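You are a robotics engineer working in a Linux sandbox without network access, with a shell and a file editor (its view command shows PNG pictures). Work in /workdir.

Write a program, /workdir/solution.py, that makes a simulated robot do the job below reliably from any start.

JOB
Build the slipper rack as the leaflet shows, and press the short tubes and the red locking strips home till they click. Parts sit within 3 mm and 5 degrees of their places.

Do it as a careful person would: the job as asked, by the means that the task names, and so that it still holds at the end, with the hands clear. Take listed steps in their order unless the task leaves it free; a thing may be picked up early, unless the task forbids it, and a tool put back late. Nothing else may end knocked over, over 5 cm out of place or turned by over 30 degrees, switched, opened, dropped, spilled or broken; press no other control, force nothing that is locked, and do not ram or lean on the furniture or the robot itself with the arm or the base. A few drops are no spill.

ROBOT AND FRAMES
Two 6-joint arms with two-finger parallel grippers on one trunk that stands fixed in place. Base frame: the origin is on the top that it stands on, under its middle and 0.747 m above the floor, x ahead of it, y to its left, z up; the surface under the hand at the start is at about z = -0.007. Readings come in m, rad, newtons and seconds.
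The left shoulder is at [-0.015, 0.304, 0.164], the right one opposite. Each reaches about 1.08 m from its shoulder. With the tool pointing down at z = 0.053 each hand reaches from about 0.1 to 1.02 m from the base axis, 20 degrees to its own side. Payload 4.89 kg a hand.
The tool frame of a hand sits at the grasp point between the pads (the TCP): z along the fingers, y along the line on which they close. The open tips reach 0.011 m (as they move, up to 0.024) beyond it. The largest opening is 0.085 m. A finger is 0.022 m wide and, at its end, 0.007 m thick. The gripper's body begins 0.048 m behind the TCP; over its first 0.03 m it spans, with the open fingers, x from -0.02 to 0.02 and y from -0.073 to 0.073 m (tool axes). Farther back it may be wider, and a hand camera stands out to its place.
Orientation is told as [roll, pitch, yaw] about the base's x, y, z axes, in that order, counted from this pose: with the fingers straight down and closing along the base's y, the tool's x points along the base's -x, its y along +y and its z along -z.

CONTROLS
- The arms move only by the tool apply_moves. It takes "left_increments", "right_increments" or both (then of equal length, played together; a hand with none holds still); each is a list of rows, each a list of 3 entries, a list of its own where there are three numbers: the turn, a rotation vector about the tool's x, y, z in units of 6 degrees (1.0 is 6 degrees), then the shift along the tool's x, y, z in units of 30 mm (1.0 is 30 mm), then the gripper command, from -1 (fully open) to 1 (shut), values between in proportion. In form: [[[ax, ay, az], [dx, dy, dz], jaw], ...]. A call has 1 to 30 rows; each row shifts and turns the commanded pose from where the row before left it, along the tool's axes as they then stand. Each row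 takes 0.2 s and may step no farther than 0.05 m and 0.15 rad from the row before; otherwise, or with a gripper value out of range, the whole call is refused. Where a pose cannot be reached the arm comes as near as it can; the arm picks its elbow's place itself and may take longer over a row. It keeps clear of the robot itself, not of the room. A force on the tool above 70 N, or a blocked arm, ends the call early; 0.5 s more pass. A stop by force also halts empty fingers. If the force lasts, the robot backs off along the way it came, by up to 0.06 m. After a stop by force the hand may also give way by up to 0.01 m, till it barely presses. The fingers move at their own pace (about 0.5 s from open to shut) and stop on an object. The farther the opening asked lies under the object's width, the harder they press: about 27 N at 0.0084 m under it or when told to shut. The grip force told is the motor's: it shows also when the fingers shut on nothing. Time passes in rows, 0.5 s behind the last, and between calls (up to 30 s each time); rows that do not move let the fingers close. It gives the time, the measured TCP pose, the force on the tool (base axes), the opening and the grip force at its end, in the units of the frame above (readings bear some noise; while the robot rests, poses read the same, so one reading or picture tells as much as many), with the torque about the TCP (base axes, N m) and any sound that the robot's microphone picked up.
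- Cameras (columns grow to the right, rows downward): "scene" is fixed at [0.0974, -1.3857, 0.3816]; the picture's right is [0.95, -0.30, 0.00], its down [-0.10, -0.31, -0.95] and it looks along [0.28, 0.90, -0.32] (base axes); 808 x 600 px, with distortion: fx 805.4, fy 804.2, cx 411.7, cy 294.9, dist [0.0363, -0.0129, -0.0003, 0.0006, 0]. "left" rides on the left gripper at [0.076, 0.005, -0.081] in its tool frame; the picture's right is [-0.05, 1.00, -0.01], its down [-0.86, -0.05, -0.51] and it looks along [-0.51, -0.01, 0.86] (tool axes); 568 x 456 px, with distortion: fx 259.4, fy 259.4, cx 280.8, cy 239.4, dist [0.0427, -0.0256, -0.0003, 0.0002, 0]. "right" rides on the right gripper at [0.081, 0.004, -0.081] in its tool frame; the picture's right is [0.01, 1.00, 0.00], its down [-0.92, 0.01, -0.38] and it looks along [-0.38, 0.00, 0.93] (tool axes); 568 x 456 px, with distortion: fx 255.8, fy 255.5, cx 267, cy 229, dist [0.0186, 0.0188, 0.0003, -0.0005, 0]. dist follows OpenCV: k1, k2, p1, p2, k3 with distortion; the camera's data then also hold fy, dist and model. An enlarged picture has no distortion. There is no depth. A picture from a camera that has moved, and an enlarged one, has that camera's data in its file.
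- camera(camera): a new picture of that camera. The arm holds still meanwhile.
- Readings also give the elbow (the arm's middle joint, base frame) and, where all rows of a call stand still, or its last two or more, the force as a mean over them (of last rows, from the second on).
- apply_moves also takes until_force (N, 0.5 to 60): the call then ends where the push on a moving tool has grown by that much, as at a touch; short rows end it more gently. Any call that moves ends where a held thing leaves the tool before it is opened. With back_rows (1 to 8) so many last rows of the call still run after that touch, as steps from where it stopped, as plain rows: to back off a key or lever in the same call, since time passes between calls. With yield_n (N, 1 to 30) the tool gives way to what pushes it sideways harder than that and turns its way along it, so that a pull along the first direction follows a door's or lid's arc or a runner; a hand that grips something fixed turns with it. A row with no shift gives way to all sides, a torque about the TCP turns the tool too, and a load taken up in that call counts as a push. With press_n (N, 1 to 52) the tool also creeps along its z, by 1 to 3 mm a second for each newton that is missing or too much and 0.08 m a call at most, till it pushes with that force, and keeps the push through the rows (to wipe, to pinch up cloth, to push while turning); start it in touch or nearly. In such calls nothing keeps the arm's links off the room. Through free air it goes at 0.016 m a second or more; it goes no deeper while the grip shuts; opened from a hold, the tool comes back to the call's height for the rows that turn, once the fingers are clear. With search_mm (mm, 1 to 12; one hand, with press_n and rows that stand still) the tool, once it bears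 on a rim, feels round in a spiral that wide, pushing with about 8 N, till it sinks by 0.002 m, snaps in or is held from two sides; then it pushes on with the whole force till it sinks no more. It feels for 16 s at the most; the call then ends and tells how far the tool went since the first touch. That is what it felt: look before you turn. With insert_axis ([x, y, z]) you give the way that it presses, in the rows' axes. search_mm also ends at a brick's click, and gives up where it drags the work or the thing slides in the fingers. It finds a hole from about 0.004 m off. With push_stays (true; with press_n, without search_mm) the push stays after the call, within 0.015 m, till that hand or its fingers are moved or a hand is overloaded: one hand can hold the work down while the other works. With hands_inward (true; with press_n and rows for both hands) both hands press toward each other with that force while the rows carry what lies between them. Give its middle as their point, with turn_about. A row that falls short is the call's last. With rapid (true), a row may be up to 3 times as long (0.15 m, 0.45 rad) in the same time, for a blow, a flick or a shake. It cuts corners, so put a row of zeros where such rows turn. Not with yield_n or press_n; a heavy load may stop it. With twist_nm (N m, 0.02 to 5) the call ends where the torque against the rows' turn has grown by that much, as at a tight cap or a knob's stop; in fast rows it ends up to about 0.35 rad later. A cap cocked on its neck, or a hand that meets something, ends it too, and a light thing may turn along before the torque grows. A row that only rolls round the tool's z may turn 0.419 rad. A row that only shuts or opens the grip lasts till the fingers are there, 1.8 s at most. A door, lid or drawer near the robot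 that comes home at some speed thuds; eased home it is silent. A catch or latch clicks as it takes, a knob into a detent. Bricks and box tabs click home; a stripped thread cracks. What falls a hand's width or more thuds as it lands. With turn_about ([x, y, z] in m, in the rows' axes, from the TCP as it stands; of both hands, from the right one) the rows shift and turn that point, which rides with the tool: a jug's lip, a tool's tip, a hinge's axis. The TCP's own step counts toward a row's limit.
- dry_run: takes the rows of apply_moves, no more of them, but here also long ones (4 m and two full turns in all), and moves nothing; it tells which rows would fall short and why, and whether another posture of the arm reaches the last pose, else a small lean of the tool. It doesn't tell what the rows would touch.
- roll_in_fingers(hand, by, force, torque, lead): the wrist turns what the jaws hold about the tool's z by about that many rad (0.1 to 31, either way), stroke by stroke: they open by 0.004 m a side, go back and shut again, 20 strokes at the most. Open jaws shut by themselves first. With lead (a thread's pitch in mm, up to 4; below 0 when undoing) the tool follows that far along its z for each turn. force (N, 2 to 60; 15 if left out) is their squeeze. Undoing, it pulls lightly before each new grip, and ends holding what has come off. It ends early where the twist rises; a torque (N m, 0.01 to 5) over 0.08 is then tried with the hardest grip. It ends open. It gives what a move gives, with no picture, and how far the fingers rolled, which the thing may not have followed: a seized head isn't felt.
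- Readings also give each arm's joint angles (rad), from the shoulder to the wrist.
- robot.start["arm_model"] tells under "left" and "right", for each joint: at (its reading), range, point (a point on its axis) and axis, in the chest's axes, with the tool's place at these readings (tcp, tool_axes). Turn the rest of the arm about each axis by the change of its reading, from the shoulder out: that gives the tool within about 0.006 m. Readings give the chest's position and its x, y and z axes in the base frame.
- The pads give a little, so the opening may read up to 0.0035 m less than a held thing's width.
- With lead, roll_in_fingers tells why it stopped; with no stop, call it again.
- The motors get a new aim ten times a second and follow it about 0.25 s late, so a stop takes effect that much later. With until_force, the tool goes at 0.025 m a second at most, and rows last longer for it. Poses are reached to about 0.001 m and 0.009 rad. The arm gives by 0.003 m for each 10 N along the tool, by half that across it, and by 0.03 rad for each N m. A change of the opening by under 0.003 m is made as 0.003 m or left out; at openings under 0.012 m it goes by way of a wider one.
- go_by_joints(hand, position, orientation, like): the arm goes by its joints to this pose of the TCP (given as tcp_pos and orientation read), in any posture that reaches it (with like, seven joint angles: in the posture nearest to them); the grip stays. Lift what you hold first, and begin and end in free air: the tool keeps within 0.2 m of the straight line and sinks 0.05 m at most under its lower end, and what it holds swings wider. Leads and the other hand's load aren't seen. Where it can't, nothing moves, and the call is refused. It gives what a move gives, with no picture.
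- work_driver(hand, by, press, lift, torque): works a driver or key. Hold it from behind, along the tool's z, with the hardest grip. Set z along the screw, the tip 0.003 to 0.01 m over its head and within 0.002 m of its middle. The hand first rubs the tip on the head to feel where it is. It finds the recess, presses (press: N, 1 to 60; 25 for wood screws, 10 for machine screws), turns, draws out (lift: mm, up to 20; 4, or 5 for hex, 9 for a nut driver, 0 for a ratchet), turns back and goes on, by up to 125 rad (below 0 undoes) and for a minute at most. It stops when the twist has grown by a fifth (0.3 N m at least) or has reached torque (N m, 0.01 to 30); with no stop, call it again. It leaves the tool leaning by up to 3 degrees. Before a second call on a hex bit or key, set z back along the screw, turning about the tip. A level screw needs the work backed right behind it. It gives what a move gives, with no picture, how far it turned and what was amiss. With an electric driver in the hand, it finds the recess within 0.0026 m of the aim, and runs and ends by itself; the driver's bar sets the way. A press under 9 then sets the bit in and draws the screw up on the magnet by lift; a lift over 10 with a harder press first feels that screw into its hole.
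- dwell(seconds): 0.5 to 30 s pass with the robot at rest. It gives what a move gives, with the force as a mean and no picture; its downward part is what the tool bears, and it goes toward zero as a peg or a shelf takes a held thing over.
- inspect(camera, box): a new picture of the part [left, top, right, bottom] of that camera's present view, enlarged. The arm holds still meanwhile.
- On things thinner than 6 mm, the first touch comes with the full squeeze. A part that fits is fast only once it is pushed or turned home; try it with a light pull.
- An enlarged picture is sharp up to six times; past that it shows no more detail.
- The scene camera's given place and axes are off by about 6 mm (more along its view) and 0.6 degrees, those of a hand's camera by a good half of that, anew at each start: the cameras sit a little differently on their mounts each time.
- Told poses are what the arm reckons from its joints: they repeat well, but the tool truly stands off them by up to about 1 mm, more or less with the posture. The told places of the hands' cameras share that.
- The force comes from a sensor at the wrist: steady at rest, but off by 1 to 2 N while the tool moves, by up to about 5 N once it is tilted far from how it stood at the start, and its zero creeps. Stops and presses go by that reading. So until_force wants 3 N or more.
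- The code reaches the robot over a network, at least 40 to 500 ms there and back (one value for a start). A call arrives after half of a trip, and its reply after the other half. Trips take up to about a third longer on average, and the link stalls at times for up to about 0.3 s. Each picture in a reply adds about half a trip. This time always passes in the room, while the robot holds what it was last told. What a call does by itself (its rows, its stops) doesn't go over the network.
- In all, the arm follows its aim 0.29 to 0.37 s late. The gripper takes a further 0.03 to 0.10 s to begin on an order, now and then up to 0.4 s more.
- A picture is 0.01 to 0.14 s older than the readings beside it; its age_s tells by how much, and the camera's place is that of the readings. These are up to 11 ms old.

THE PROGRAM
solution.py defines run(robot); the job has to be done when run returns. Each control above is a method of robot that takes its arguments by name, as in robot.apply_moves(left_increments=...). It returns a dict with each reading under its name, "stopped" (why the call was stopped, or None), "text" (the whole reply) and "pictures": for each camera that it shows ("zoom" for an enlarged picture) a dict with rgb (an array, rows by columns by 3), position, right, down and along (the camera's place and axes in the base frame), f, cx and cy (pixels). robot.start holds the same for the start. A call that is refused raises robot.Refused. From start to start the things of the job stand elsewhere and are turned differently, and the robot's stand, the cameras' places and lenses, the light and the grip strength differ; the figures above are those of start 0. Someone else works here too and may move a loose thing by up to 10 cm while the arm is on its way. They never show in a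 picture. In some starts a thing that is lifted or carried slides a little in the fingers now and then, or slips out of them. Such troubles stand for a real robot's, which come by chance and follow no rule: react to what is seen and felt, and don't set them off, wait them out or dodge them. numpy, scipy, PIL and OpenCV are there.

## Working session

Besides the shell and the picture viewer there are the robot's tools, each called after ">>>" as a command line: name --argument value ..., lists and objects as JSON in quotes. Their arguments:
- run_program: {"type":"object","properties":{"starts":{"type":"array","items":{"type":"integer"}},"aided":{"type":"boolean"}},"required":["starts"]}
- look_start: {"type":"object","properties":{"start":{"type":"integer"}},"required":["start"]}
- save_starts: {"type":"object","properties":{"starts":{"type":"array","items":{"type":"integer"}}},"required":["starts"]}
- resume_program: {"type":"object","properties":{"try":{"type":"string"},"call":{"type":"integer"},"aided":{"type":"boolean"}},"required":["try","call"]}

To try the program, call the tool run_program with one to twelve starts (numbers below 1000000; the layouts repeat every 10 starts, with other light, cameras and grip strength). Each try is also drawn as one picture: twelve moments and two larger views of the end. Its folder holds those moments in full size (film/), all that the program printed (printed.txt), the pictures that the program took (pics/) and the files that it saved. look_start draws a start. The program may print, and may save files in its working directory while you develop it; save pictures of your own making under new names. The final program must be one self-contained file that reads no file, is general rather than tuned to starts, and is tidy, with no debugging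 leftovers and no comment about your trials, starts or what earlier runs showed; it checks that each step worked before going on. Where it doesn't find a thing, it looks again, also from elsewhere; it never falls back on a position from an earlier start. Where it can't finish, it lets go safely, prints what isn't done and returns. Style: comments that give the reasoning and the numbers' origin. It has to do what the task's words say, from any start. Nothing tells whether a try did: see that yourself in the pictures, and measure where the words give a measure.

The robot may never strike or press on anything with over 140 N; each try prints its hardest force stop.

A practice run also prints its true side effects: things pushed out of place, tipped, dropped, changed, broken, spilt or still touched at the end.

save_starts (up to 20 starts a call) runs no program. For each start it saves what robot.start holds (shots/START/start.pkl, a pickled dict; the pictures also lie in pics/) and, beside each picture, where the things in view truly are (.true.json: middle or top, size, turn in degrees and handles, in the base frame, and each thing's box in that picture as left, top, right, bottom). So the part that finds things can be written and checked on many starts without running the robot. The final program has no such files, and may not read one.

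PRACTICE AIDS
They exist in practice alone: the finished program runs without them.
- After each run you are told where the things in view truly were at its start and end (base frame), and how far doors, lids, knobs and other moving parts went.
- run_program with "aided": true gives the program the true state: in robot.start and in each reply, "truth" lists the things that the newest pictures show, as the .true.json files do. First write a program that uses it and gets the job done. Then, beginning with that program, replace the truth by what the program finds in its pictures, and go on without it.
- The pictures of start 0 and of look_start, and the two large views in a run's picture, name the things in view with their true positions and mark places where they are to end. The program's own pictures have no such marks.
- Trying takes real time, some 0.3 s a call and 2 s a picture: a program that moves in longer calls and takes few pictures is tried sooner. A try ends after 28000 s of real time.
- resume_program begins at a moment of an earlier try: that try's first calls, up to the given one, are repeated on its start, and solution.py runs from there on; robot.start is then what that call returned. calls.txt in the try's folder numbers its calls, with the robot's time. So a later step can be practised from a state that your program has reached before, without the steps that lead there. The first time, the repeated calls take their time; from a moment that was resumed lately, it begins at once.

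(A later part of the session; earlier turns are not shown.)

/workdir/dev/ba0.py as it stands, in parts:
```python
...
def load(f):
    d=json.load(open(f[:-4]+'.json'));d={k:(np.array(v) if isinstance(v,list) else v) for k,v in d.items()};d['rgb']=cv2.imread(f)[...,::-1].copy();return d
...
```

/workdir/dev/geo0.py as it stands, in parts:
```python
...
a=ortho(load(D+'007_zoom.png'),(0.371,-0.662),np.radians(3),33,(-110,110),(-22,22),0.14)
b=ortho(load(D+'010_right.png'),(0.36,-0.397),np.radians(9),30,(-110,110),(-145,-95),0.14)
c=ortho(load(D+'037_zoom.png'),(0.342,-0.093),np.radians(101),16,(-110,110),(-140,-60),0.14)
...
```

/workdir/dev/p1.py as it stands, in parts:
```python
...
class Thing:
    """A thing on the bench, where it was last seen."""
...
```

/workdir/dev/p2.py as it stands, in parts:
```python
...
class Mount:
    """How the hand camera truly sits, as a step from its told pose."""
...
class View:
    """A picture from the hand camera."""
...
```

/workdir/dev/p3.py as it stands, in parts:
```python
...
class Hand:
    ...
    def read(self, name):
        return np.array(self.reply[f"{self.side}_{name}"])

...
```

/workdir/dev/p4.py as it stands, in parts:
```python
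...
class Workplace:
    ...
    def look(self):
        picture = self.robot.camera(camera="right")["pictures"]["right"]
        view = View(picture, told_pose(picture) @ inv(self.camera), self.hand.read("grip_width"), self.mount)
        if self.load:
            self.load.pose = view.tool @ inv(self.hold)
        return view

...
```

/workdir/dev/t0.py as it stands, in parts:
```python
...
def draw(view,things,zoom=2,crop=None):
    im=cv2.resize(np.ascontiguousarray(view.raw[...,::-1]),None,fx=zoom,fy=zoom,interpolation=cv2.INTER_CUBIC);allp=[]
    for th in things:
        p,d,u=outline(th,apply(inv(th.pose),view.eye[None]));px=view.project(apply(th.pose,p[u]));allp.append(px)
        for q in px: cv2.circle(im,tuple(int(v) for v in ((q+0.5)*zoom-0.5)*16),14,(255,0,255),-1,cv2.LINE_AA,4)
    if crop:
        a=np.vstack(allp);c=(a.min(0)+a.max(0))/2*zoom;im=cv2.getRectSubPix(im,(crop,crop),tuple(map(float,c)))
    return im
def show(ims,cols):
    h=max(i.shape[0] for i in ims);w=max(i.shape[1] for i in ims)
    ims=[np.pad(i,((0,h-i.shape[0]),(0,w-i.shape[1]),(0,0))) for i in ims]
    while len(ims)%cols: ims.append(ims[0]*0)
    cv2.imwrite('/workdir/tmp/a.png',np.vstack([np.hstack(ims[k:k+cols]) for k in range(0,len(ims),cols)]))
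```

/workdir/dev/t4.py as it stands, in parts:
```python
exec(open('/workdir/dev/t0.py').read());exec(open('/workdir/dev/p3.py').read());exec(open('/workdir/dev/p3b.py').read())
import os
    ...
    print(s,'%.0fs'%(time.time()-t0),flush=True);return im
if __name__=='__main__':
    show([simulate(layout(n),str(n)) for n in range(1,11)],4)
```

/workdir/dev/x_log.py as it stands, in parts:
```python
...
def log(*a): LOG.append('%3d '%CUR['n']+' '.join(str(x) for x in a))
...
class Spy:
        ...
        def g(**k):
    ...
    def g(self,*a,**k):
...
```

```bash
cd /workdir && cut -c1-190 runs/010_start4/log.txt | awk 'NR<60 || NR>105'
```

```text
 14   fit survey base [1. 1. 1.] [-1.4 -1.5 -0.7 0.0 -0.0 -0.8] TRUE-ERR [3.7 0.4 1.7]
 14   stock True [('base', '[296.7 -429.6]'), ('holder', '[289.7 -645.4]'), ('rest', '[387.7 -132.1]'), ('bar', '[248.5 -704.2]'), ('bar', '[250.5 -749.5]'), ('strip', '[290.9 -811.1]'), ('s
 27   fit survey base [1.   1.   1.   1.   1.   1.   0.91] [-3.8 0.2 -0.8 0.0 0.0 0.0] TRUE-ERR [-0.1 0.2 0.9]
 27   stock True [('base', '[292.9 -429.8]'), ('holder', '[285.9 -645.6]'), ('rest', '[383.7 -132.4]'), ('bar', '[244.8 -704.5]'), ('bar', '[246.8 -749.8]'), ('strip', '[287.0 -811.4]'), ('s
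 27 > make_room 
 27 > push_leaflet 
 31   mv [448.3 -531.1 46.8] F [-0.2  0.1  0.2] T [-0.05 -0.03 -0.01] w [85.2]  
 32   mv [495.3 -531.9 49.2] F [-6.   0.4  9.2] T [-0.1  -0.04 -0.01] w [85.5]  
 35   hold [34.8 0.0 43.4] stance [[-0.55, 0.23, 0.11, -0.0, 1.57, -2.21], [-0.41, 0.32, 0.11, -0.0, 1.57, -1.99]]
 39   fit track base [1.] [0.3 0.2 -0.0 0.0 0.0 0.1] TRUE-ERR [0.1 0.5 0.9]
 39   locate base  True [0.3 0.2 -0.0 0.0 0.0 0.1] TRUE-ERR [0.1 0.5 0.9]
 43   fit track base [0.94] [-0.1 -0.4 0.0 0.0 0.0 0.7] TRUE-ERR [0.0 0.0 0.9]
 45   mv [328.5 -426.8 35.9] F [-0.1  0.2  3.4] T [-0.05 -0.01  0.03] w [26.8]  
 47   mv [408.7 -424.4 35.1] F [-2.4  1.3  6. ] T [ 0.06 -0.02  0.04] w [17.2]  
 53   fit track base [1.] [-0.1 0.8 -0.0 0.0 0.0 -4.8] TRUE-ERR [-0.3 0.5 0.9]
 53   locate base  True [-0.1 0.8 -0.0 0.0 0.0 -4.8] TRUE-ERR [-0.3 0.5 0.9]
 53 > build_in post [91.9 133.5 81.2]
 55   hold [24.7 0.0 0.0] stance [[-1.46, 0.24, 0.17, 0.0, 1.57, -1.51], [-0.01, 0.4, 0.18, 0.0, 1.57, 2.73]]
 59   locate holder  True [0.1 0.4 -0.0 0.0 -0.0 -3.7] TRUE-ERR [-0.0 -0.2 0.1]
 63   fit track holder [0.98] [0.3 -0.2 -0.0 0.0 0.0 1.9] TRUE-ERR [0.3 -0.4 0.1]
 65   mv [220.1 -649.0 89.2] F [0.2 0.1 0.4] T [-0.01  0.   -0.01] w [25.2]  
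 67 > set_in [91.9 133.5 81.2]
 71   fit gauge post [0.93] [-1.2 0.1 0.6 0.0 3.0 0.0] TRUE-ERR [-0.8 -0.0 0.1]
 71   fit track base [0.92] [-0.5 0.2 -0.0 0.0 0.0 -0.0] TRUE-ERR [-0.8 0.8 0.9]
 73   fit gauge post [0.93] [0.3 0.0 0.2 0.0 -0.1 -0.0] TRUE-ERR [-0.2 0.2 -0.2]
 73   fit track base [0.87] [-0.1 0.2 0.0 -0.0 0.0 -0.1] TRUE-ERR [-0.9 0.9 0.9]
 75   mv [462.5 -289.5 99.3] F [-0.2  0.3  0.2] T [-0.06 -0.04  0.  ] w [15.2]  stopped in row 17 (right hand): the force on the tool change
 75 > press 
 76   mv [463.0 -289.5 99.2] F [-1.5  0.   8.1] T [-0.04  0.06 -0.01] w [15.2]  
 77   mv [462.9 -289.5 99.1] F [-1.2  0.3 15.6] T [ 0.    0.07 -0.02] w [15.2]  
 78   mv [462.9 -289.7 99.0] F [-1.8  0.2 20.6] T [ 0.04  0.19 -0.02] w [15.2]  
 79   mv [462.8 -289.5 97.9] F [-4.5 -2.7 26.2] T [0.1  0.29 0.  ] w [15.2] ['heard: snap'] 
 84   fit track base [0.96] [-0.1 0.1 0.0 0.0 0.0 2.6] TRUE-ERR [-0.9 0.1 0.9]
 84   fit track post [0.77] [0.1 0.6 -1.1 0.4 -2.8 4.8] TRUE-ERR [-1.7 0.1 -0.7]
 84 > build_in post [91.9 -133.5 81.2]
 86   hold [24.7 0.0 0.0] stance [[-1.29, 0.27, 0.17, -0.0, 1.57, -1.34], [-0.64, 0.41, 0.18, 0.0, 1.57, 1.31]]
 90   locate holder  True [-0.3 0.1 -0.0 -0.0 -0.0 -1.1] TRUE-ERR [-0.0 -0.4 0.1]
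 94   fit track holder [0.96] [1.0 -0.1 -0.0 0.0 0.0 -1.0] TRUE-ERR [1.0 -0.4 0.1]
 96   mv [264.6 -646.1 88.7] F [0.  0.  0.3] T [-0.01 -0.02  0.  ] w [26.0]  
 98 > set_in [91.9 -133.5 81.2]
102   fit gauge post [0.81] [-1.0 -0.0 -0.2 -0.0 2.1 -0.2] TRUE-ERR [-0.3 -0.8 -0.9]
102   fit track base [0.98] [0.0 -0.5 0.0 -0.0 0.0 -0.4] TRUE-ERR [-0.9 -0.5 0.9]
104   fit gauge post [0.86] [-0.4 -0.1 -0.1 -0.0 -1.1 0.2] TRUE-ERR [-1.0 -1.0 -0.7]
104   fit track base [0.95] [-0.3 0.4 0.0 -0.0 0.0 1.1] TRUE-ERR [-1.2 -0.0 0.9]
106   mv [466.4 -556.7 98.8] F [0.5 0.5 1.2] T [-0.05  0.06 -0.01] w [15.2]  stopped in row 19 (right hand): the force on the tool change
106 > press 
107   mv [466.8 -557.0 98.7] F [-0.3  1.   7.9] T [ 0.03  0.16 -0.01] w [15.2]  
108   mv [467.3 -556.8 98.7] F [-1.8  1.7 13.1] T [ 0.07  0.16 -0.01] w [15.2]  
109   mv [467.2 -556.7 98.6] F [-1.7  1.6 20.3] T [ 0.04  0.13 -0.02] w [15.2]  
110   mv [467.2 -557.2 97.6] F [-5.5  2.8 26.5] T [ 0.13  0.22 -0.02] w [15.2] ['heard: snap'] 
115   fit track base [0.96] [0.2 0.7 0.0 -0.0 0.0 -2.5] TRUE-ERR [-1.1 0.7 0.9]
115   fit track post [0.8] [-0.6 -0.4 -0.5 0.2 -3.5 15.2] TRUE-ERR [-1.1 -0.7 -1.3]
115 > build_in post [-91.9 133.5 81.2]
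117   hold [24.7 0.0 0.0] stance [[-1.14, 0.31, 0.17, -0.0, 1.57, -1.19], [-0.02, 0.22, 0.18, 0.0, 1.57, 2.71]]
121   locate holder  True [-1.0 0.6 -0.0 0.0 0.0 -1.6] TRUE-ERR [-0.1 0.1 0.1]
125   fit track holder [1.] [-0.1 -0.6 -0.0 0.0 0.0 -0.7] TRUE-ERR [-0.1 -0.5 0.1]
127   mv [307.9 -644.5 88.8] F [0.  0.3 0.3] T [-0.06 -0.02 -0.01] w [25.2]  
129 > set_in [-91.9 133.5 81.2]
133   fit gauge post [0.96] [-0.7 0.0 -0.6 -0.0 -1.2 -0.3] TRUE-ERR [0.1 -0.1 -0.6]
212   FAILED track bar 
214   hold [-16.4 0.0 32.0] stance [[-1.46, 0.35, 0.1, 0.0, 1.57, -1.47], [-0.77, 0.33, 0.23, 0.0, 1.57, 2.36]]
218   locate bar  True [-65.5 55.4 -0.0 0.0 -0.0 -5.0] TRUE-ERR [-0.2 0.1 -0.1]
220   hold [-16.4 0.0 32.0] stance [[-1.68, 0.26, 0.1, 0.0, 1.57, -1.68], [-0.77, 0.33, 0.23, 0.0, 1.57, 2.36]]
224   locate bar  True [-0.5 0.2 -0.0 0.0 -0.0 -0.7] TRUE-ERR [-0.6 0.3 -0.1]
228   fit track bar [0.97] [-0.4 -0.2 -0.0 0.0 0.0 -0.3] TRUE-ERR [-1.1 0.0 -0.1]
230   mv [164.2 -695.2 23.7] F [ 0.1  0.2 -0.1] T [-0.06  0.01 -0.02] w [35.2]  
232 > set_in [0.0 -133.5 129.6]
236   fit gauge bar [0.97] [0.1 -0.2 -1.6 0.1 -0.7 2.1] TRUE-ERR [-0.1 0.2 -0.4]
236   fit track base [1.] [-0.5 0.2 0.0 0.0 0.0 0.3] TRUE-ERR [-0.8 0.5 0.9]
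238   fit gauge bar [0.97] [0.0 0.0 -0.1 -0.1 -0.3 0.3] TRUE-ERR [0.3 0.8 -1.0]
238   fit track base [0.95] [0.1 -0.0 0.0 0.0 0.0 0.5] TRUE-ERR [-0.6 0.5 0.9]
240   mv [393.9 -556.3 156.2] F [ 0.2 -0.2  1.4] T [ 0.01  0.21 -0.03] w [25.2]  stopped in row 16 (right hand): the force on the tool change
244   fit track base [0.98] [-0.0 0.1 0.0 -0.0 0.0 -0.3] TRUE-ERR [-0.7 0.6 0.9]
244   fit track bar [0.98] [-0.0 0.1 -0.0 0.5 -3.3 1.9] TRUE-ERR [0.4 0.7 -0.1]
244 > build_in tube [65.8 0.0 156.7]
246   hold [-95.5 0.0 17.4] stance [[0.38, 0.41, 0.07, -0.53, 1.64, 0.49], [-0.34, 0.36, 0.22, 0.17, 1.99, -1.96]]
251   locate rest  True [0.3 -0.1 0.0 0.0 0.0 3.8] TRUE-ERR [-0.0 0.5 0.2]
255   fit track tube [0.82] [1.0 0.4 0.0 -0.0 -0.0 -3.2] TRUE-ERR [1.0 -0.3 0.9]
257   mv [288.0 -205.3 26.7] F [ 0.7  0.8 -0.2] T [-0.17  0.13 -0.04] w [22.0]  
259 > set_in [65.8 0.0 156.7]
263   fit gauge tube [0.6] [-1.3 -0.1 0.0 -0.0 -1.6 0.5] TRUE-ERR [-0.9 1.3 2.9]
263   fit track base [0.95] [-0.7 -0.0 -0.0 0.0 0.0 10.9] TRUE-ERR [-1.4 0.6 0.9]
265   fit gauge tube [0.55] [0.2 0.1 0.2 0.0 3.2 -0.3] TRUE-ERR [-1.0 1.3 3.3]
265   fit track base [0.93] [0.5 -0.0 0.0 -0.0 0.0 -9.0] TRUE-ERR [-0.9 0.6 0.9]
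267   fit gauge tube [0.55] [-0.6 0.0 0.1 0.0 1.5 -0.1] TRUE-ERR [-0.7 0.1 2.9]
267   fit track base [0.93] [0.2 0.0 0.0 0.0 0.0 -2.6] TRUE-ERR [-0.7 0.6 0.9]
269   mv [442.4 -515.3 168.1] F [0.1 0.3 0. ] T [-0.03  0.02 -0.02] w [11.6]  stopped in row 11 (right hand): the force on the tool change
273   fit track base [1.] [0.0 0.0 -0.0 0.0 0.0 -0.9] TRUE-ERR [-0.6 0.6 0.9]
273   fit track tube [0.75] [0.0 -0.4 -0.2 -0.0 -1.8 1.1] TRUE-ERR [-0.5 0.6 2.5]
273 > build_in tube [32.9 0.0 156.7]
275   hold [-59.5 0.0 17.2] stance [[0.23, 0.5, 0.09, -0.29, 1.5, -2.9], [-0.01, 0.34, 0.23, 0.01, 1.87, 1.54]]
279   locate rest  True [-0.5 -0.2 0.0 0.0 -0.0 -3.8] TRUE-ERR [-0.6 0.3 0.2]
283   fit track tube [0.64] [-2.7 0.7 -0.0 -0.0 -0.0 0.1] TRUE-ERR [-3.5 0.5 0.9]
285   mv [438.4 -174.3 25.7] F [0.7 0.6 0.1] T [-0.12  0.09 -0.02] w [21.2]  
287 > set_in [32.9 -0.0 156.7]
292   fit gauge tube [0.84] [-0.2 -0.0 1.3 -0.0 21.1 -1.1] TRUE-ERR [-0.6 -4.1 1.3]
292   fit track base [0.96] [-0.3 -0.8 -0.0 0.0 -0.0 0.6] TRUE-ERR [-0.9 -0.2 0.9]
294   fit gauge tube [0.96] [-1.0 -0.0 0.7 -0.0 15.7 -1.5] TRUE-ERR [-0.3 -2.7 1.6]
294   fit track base [0.93] [-0.0 0.4 -0.0 0.0 0.0 1.0] TRUE-ERR [-0.9 0.2 0.9]
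296   fit gauge tube [0.83] [-0.4 -0.2 0.1 -0.0 6.8 -0.7] TRUE-ERR [-0.2 -1.6 1.7]
296   fit track base [0.94] [0.1 0.0 -0.0 0.0 0.0 -0.8] TRUE-ERR [-0.9 0.2 0.9]
298   mv [407.5 -364.3 165.9] F [ 0.2 -0.3  0.1] T [-0.08  0.02 -0.02] w [11.2]  stopped in row 10 (right hand): the force on the tool change
300   fit gauge tube [0.81] [0.0 -0.2 -0.2 -0.0 5.4 -0.8] TRUE-ERR [-0.2 -1.8 4.3]
300   fit track base [0.93] [0.2 0.0 0.0 -0.0 0.0 1.0] TRUE-ERR [-0.6 0.2 0.9]
302   fit gauge tube [0.71] [-0.5 -0.2 -0.2 -0.0 1.1 0.1] TRUE-ERR [-0.9 -1.5 3.9]
302   fit track base [0.91] [-0.1 -0.2 -0.0 0.0 -0.0 -0.0] TRUE-ERR [-0.7 0.0 0.9]
304   fit gauge tube [0.9] [-0.8 0.0 0.3 -0.0 7.5 -0.6] TRUE-ERR [-0.2 -1.0 4.6]
304   fit track base [0.9] [0.2 0.3 0.0 -0.0 0.0 0.1] TRUE-ERR [-0.6 0.3 0.9]
306   mv [407.6 -364.5 165.7] F [0.  0.1 0.1] T [ 0.04  0.04 -0.06] w [11.2]  stopped in row 9 (right hand): the force on the tool changed
308   fit gauge tube [0.71] [0.8 -0.1 -0.6 -0.0 -2.2 -0.5] TRUE-ERR [-1.0 -2.1 3.5]
308   fit track base [0.93] [0.0 -0.3 -0.0 0.0 -0.0 -0.3] TRUE-ERR [-0.6 0.0 0.9]
310   fit gauge tube [0.86] [-0.1 0.0 0.2 0.0 2.9 0.0] TRUE-ERR [-1.5 -1.4 4.4]
310   fit track base [0.84] [-0.4 0.3 -0.0 0.0 -0.0 -0.7] TRUE-ERR [-1.0 0.3 0.9]
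312   mv [407.7 -364.8 165.7] F [0.2 0.1 0.4] T [ 0.07  0.03 -0.07] w [11.2]  stopped in row 10 (right hand): the force on the tool change
314   fit gauge tube [0.86] [0.3 -0.0 -0.1 -0.0 -0.7 -0.3] TRUE-ERR [-1.2 -2.1 4.1]
314   fit track base [0.95] [0.2 -0.1 0.0 -0.0 0.0 0.4] TRUE-ERR [-0.8 0.2 0.9]
316   fit gauge tube [0.8] [0.1 -0.0 0.2 -0.0 2.9 -0.0] TRUE-ERR [-0.4 -1.8 3.8]
316   fit track base [0.94] [0.0 0.1 -0.0 0.0 0.0 -0.2] TRUE-ERR [-0.7 0.2 0.9]
318   mv [407.4 -363.9 165.8] F [0.2 0.2 0.5] T [-0.1   0.09 -0.17] w [11.2]  stopped in row 9 (right hand): the force on the tool changed
319   FAILED set_in [32.9 -0.0 156.7]
```

View /workdir/runs/010_start4/film.png

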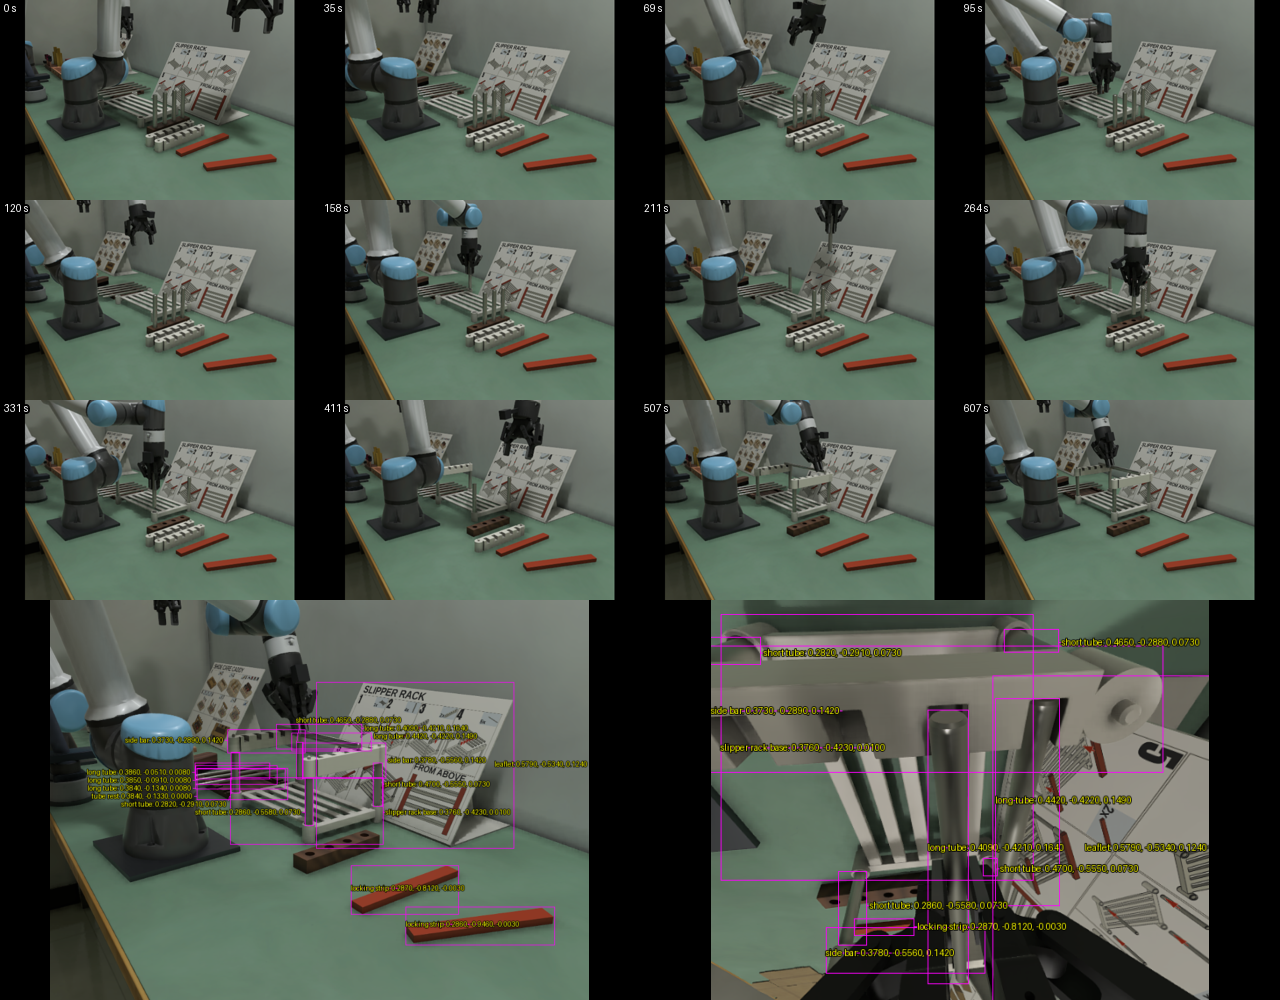

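```bash
cd /workdir
cat > dev/v.py <<'E'
exec(open('/workdir/dev/t0.py').read())
def loadrun(run):
    return pickle.load(open(f'/workdir/runs/{run}/log.pkl','rb'))
def getview(run,L,n,mount=None):
    f=[g for g in glob.glob(f'/workdir/runs/{run}/pics/{n:03d}_*.png') if 'scene' not in g and 'left' not in g][0]
    p=json.load(open(f[:-4]+'.json'));p['rgb']=cv2.imread(f)[...,::-1].copy();m=Mount()
    m.error=L['fits'][-1]['mount'] if mount is None else mount
    v=View(p,*L['pics'][n],m);v.raw=p['rgb'];v.n=n;return v
if __name__=='__main__':
    # v.py run cols zoom n n n   (negative n: no overlay)
    run=sys.argv[1];L=loadrun(run);ims=[]
    for n in map(int,sys.argv[4:]):
        v=getview(run,L,abs(n));im=draw(v,[Thing(f['kind'],f['after'],f['k']) for f in L['fits'] if n in f['n']],float(sys.argv[3]));cv2.putText(im,str(n),(3,14),0,.5,(0,255,255));ims.append(im)
    show(ims,int(sys.argv[2]))
E
python3 dev/v.py 010_start4 3 1 -255 -283 -263 -292 -71 -236
```

```text
Traceback (most recent call last):
  File "/workdir/dev/v.py", line 13, in <module>
    v=getview(run,L,abs(n));im=draw(v,[Thing(f['kind'],f['after'],f['k']) for f in L['fits'] if n in f['n']],float(sys.argv[3]));cv2.putText(im,str(n),(3,14),0,.5,(0,255,255));ims.append(im)
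  File "/workdir/dev/v.py", line 5, in getview
    f=[g for g in glob.glob(f'/workdir/runs/{run}/pics/{n:03d}_*.png') if 'scene' not in g and 'left' not in g][0]
      ~~~~~~~~~~~~~~~~~~~~~~~~~~~~~~~~~~~~~~~~~~~~~~~~~~~~~~~~~~~~~~~~~~~~~~~~~~~~~~~~~~~~~~~~~~~~~~~~~~~~~~~~~^^^
IndexError: list index out of range
```

View /workdir/tmp/a.png

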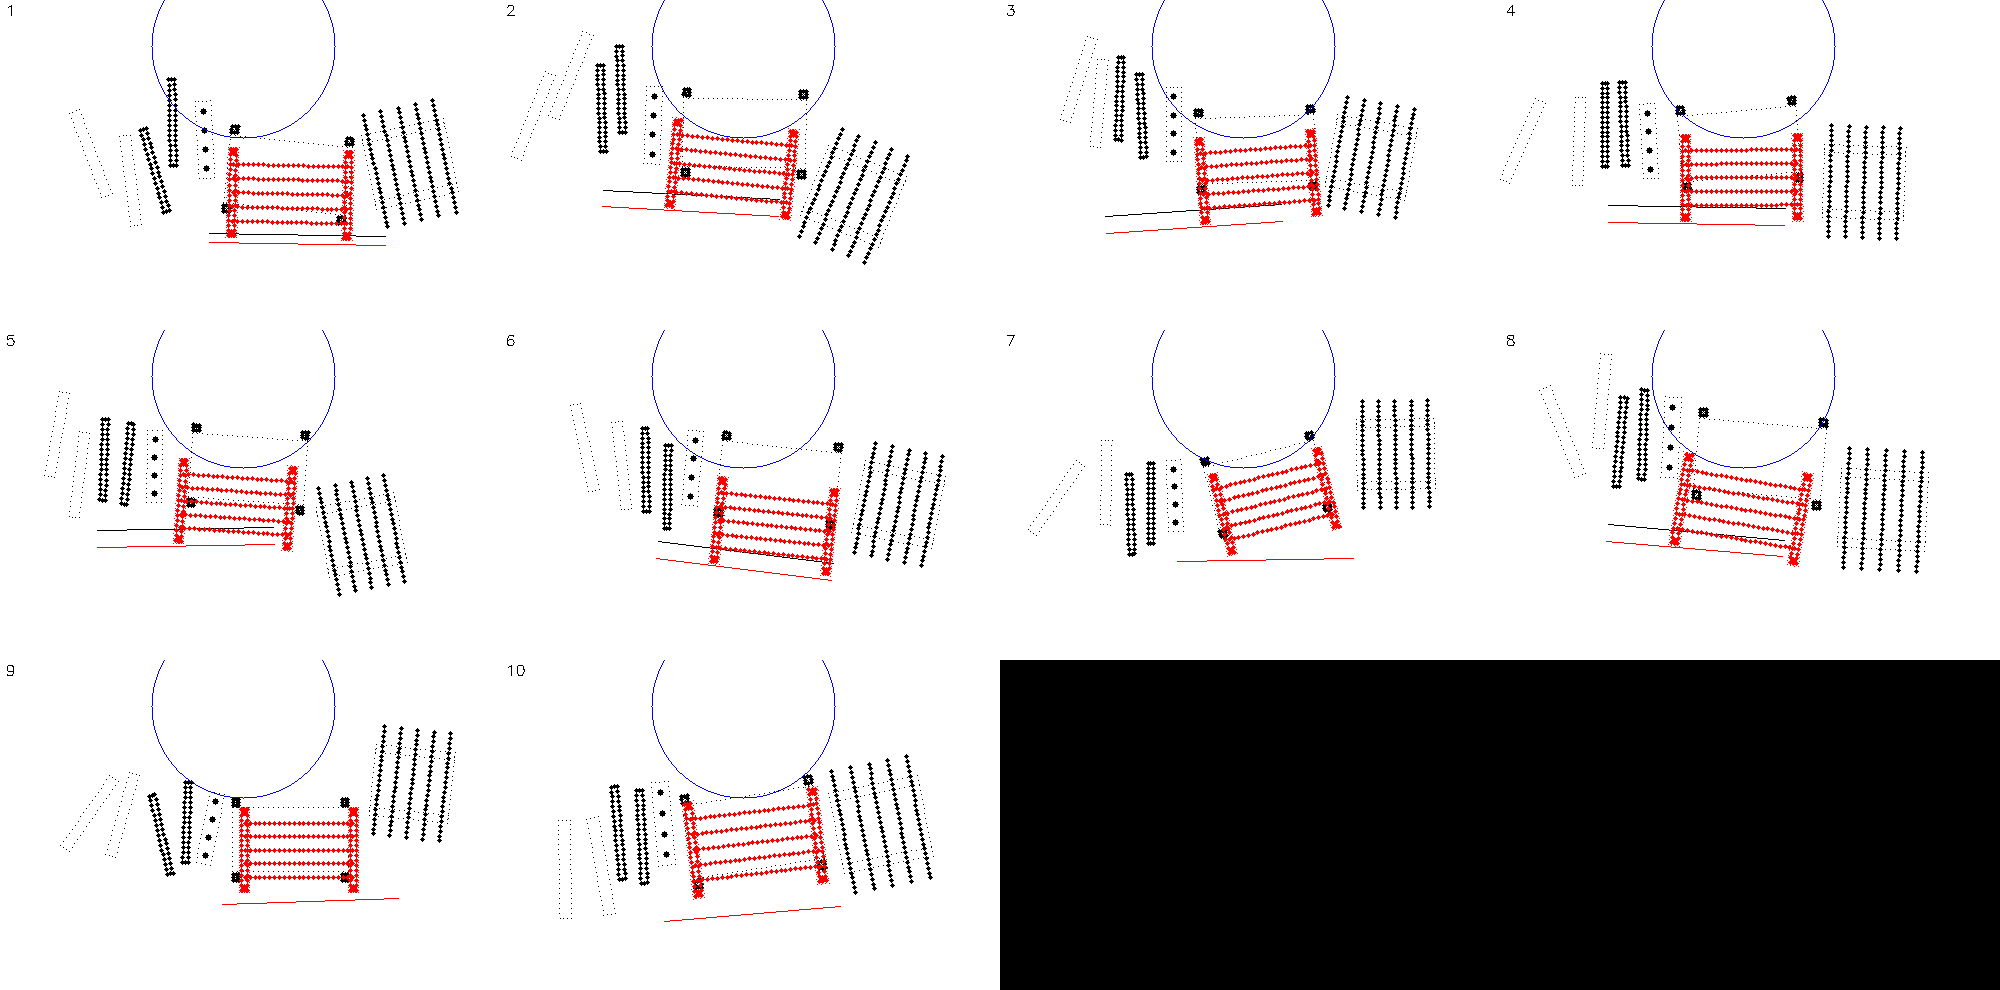

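```bash
cd /workdir && ls runs/010_start4/pics/*.png | xargs -n1 basename | tr '\n' ' ' | sed 's/_right.png//g'; echo; sed -n '1,8p;252,256p' runs/010_start4/calls.txt | cut -c1-100; python3 -c "
import pickle;print(list(pickle.load(open('runs/010_start4/log.pkl','rb'))['pics']))"; du -sh runs/010_start4; df -h . | tail -1
```

```text
000_left.png 000 000_scene.png 006 010 013 017 021 025 030 034 050 055 068 075 080 090 092 106 113 117 127 129 142 149 153 162 165 177 184 188 196 198 210 216 221 230 232 238 245 249 255 261 266 274 277 283 291 295 303 306 308 314 320 325 334 337 339 343 345 347 351 353 358 360 
1 4.4 s apply_moves
2 6.4 s apply_moves
3 6.7 s dry_run
4 9.2 s apply_moves
5 9.4 s camera
6 9.9 s dry_run
7 13.0 s apply_moves
8 13.2 s camera
252 483.1 s apply_moves
253 483.4 s dry_run
254 487.3 s apply_moves
255 487.6 s camera
256 489.4 s apply_moves
[5, 8, 11, 14, 17, 20, 24, 27, 39, 43, 53, 59, 63, 71, 73, 84, 90, 94, 102, 104, 115, 121, 125, 133, 135, 146, 152, 156, 163, 165, 176, 182, 186, 194, 196, 202, 208, 212, 218, 224, 228, 236, 238, 244, 251, 255, 263, 265, 267, 273, 279, 283, 292, 294, 296, 300, 302, 304, 308, 310, 314, 316]
29M	runs/010_start4
/dev/vda        252G  1.7G   80G   2% /
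```

```bash
cd /workdir && python3 - <<'E'
s=open('dev/v.py').read()
s=s.replace("""    f=[g for g in glob.glob(f'/workdir/runs/{run}/pics/{n:03d}_*.png') if 'scene' not in g and 'left' not in g][0]
""","""    F=sorted(glob.glob(f'/workdir/runs/{run}/pics/*.png'),key=lambda g:int(g.split('/')[-1].split('_')[0]));f=F[len(F)-len(L['pics'])+list(L['pics']).index(n)]
""")
open('dev/v.py','w').write(s)
E
python3 dev/v.py 010_start4 3 1 -255 -283 -263 -292 -71 -236
```

```text
(no output)
```

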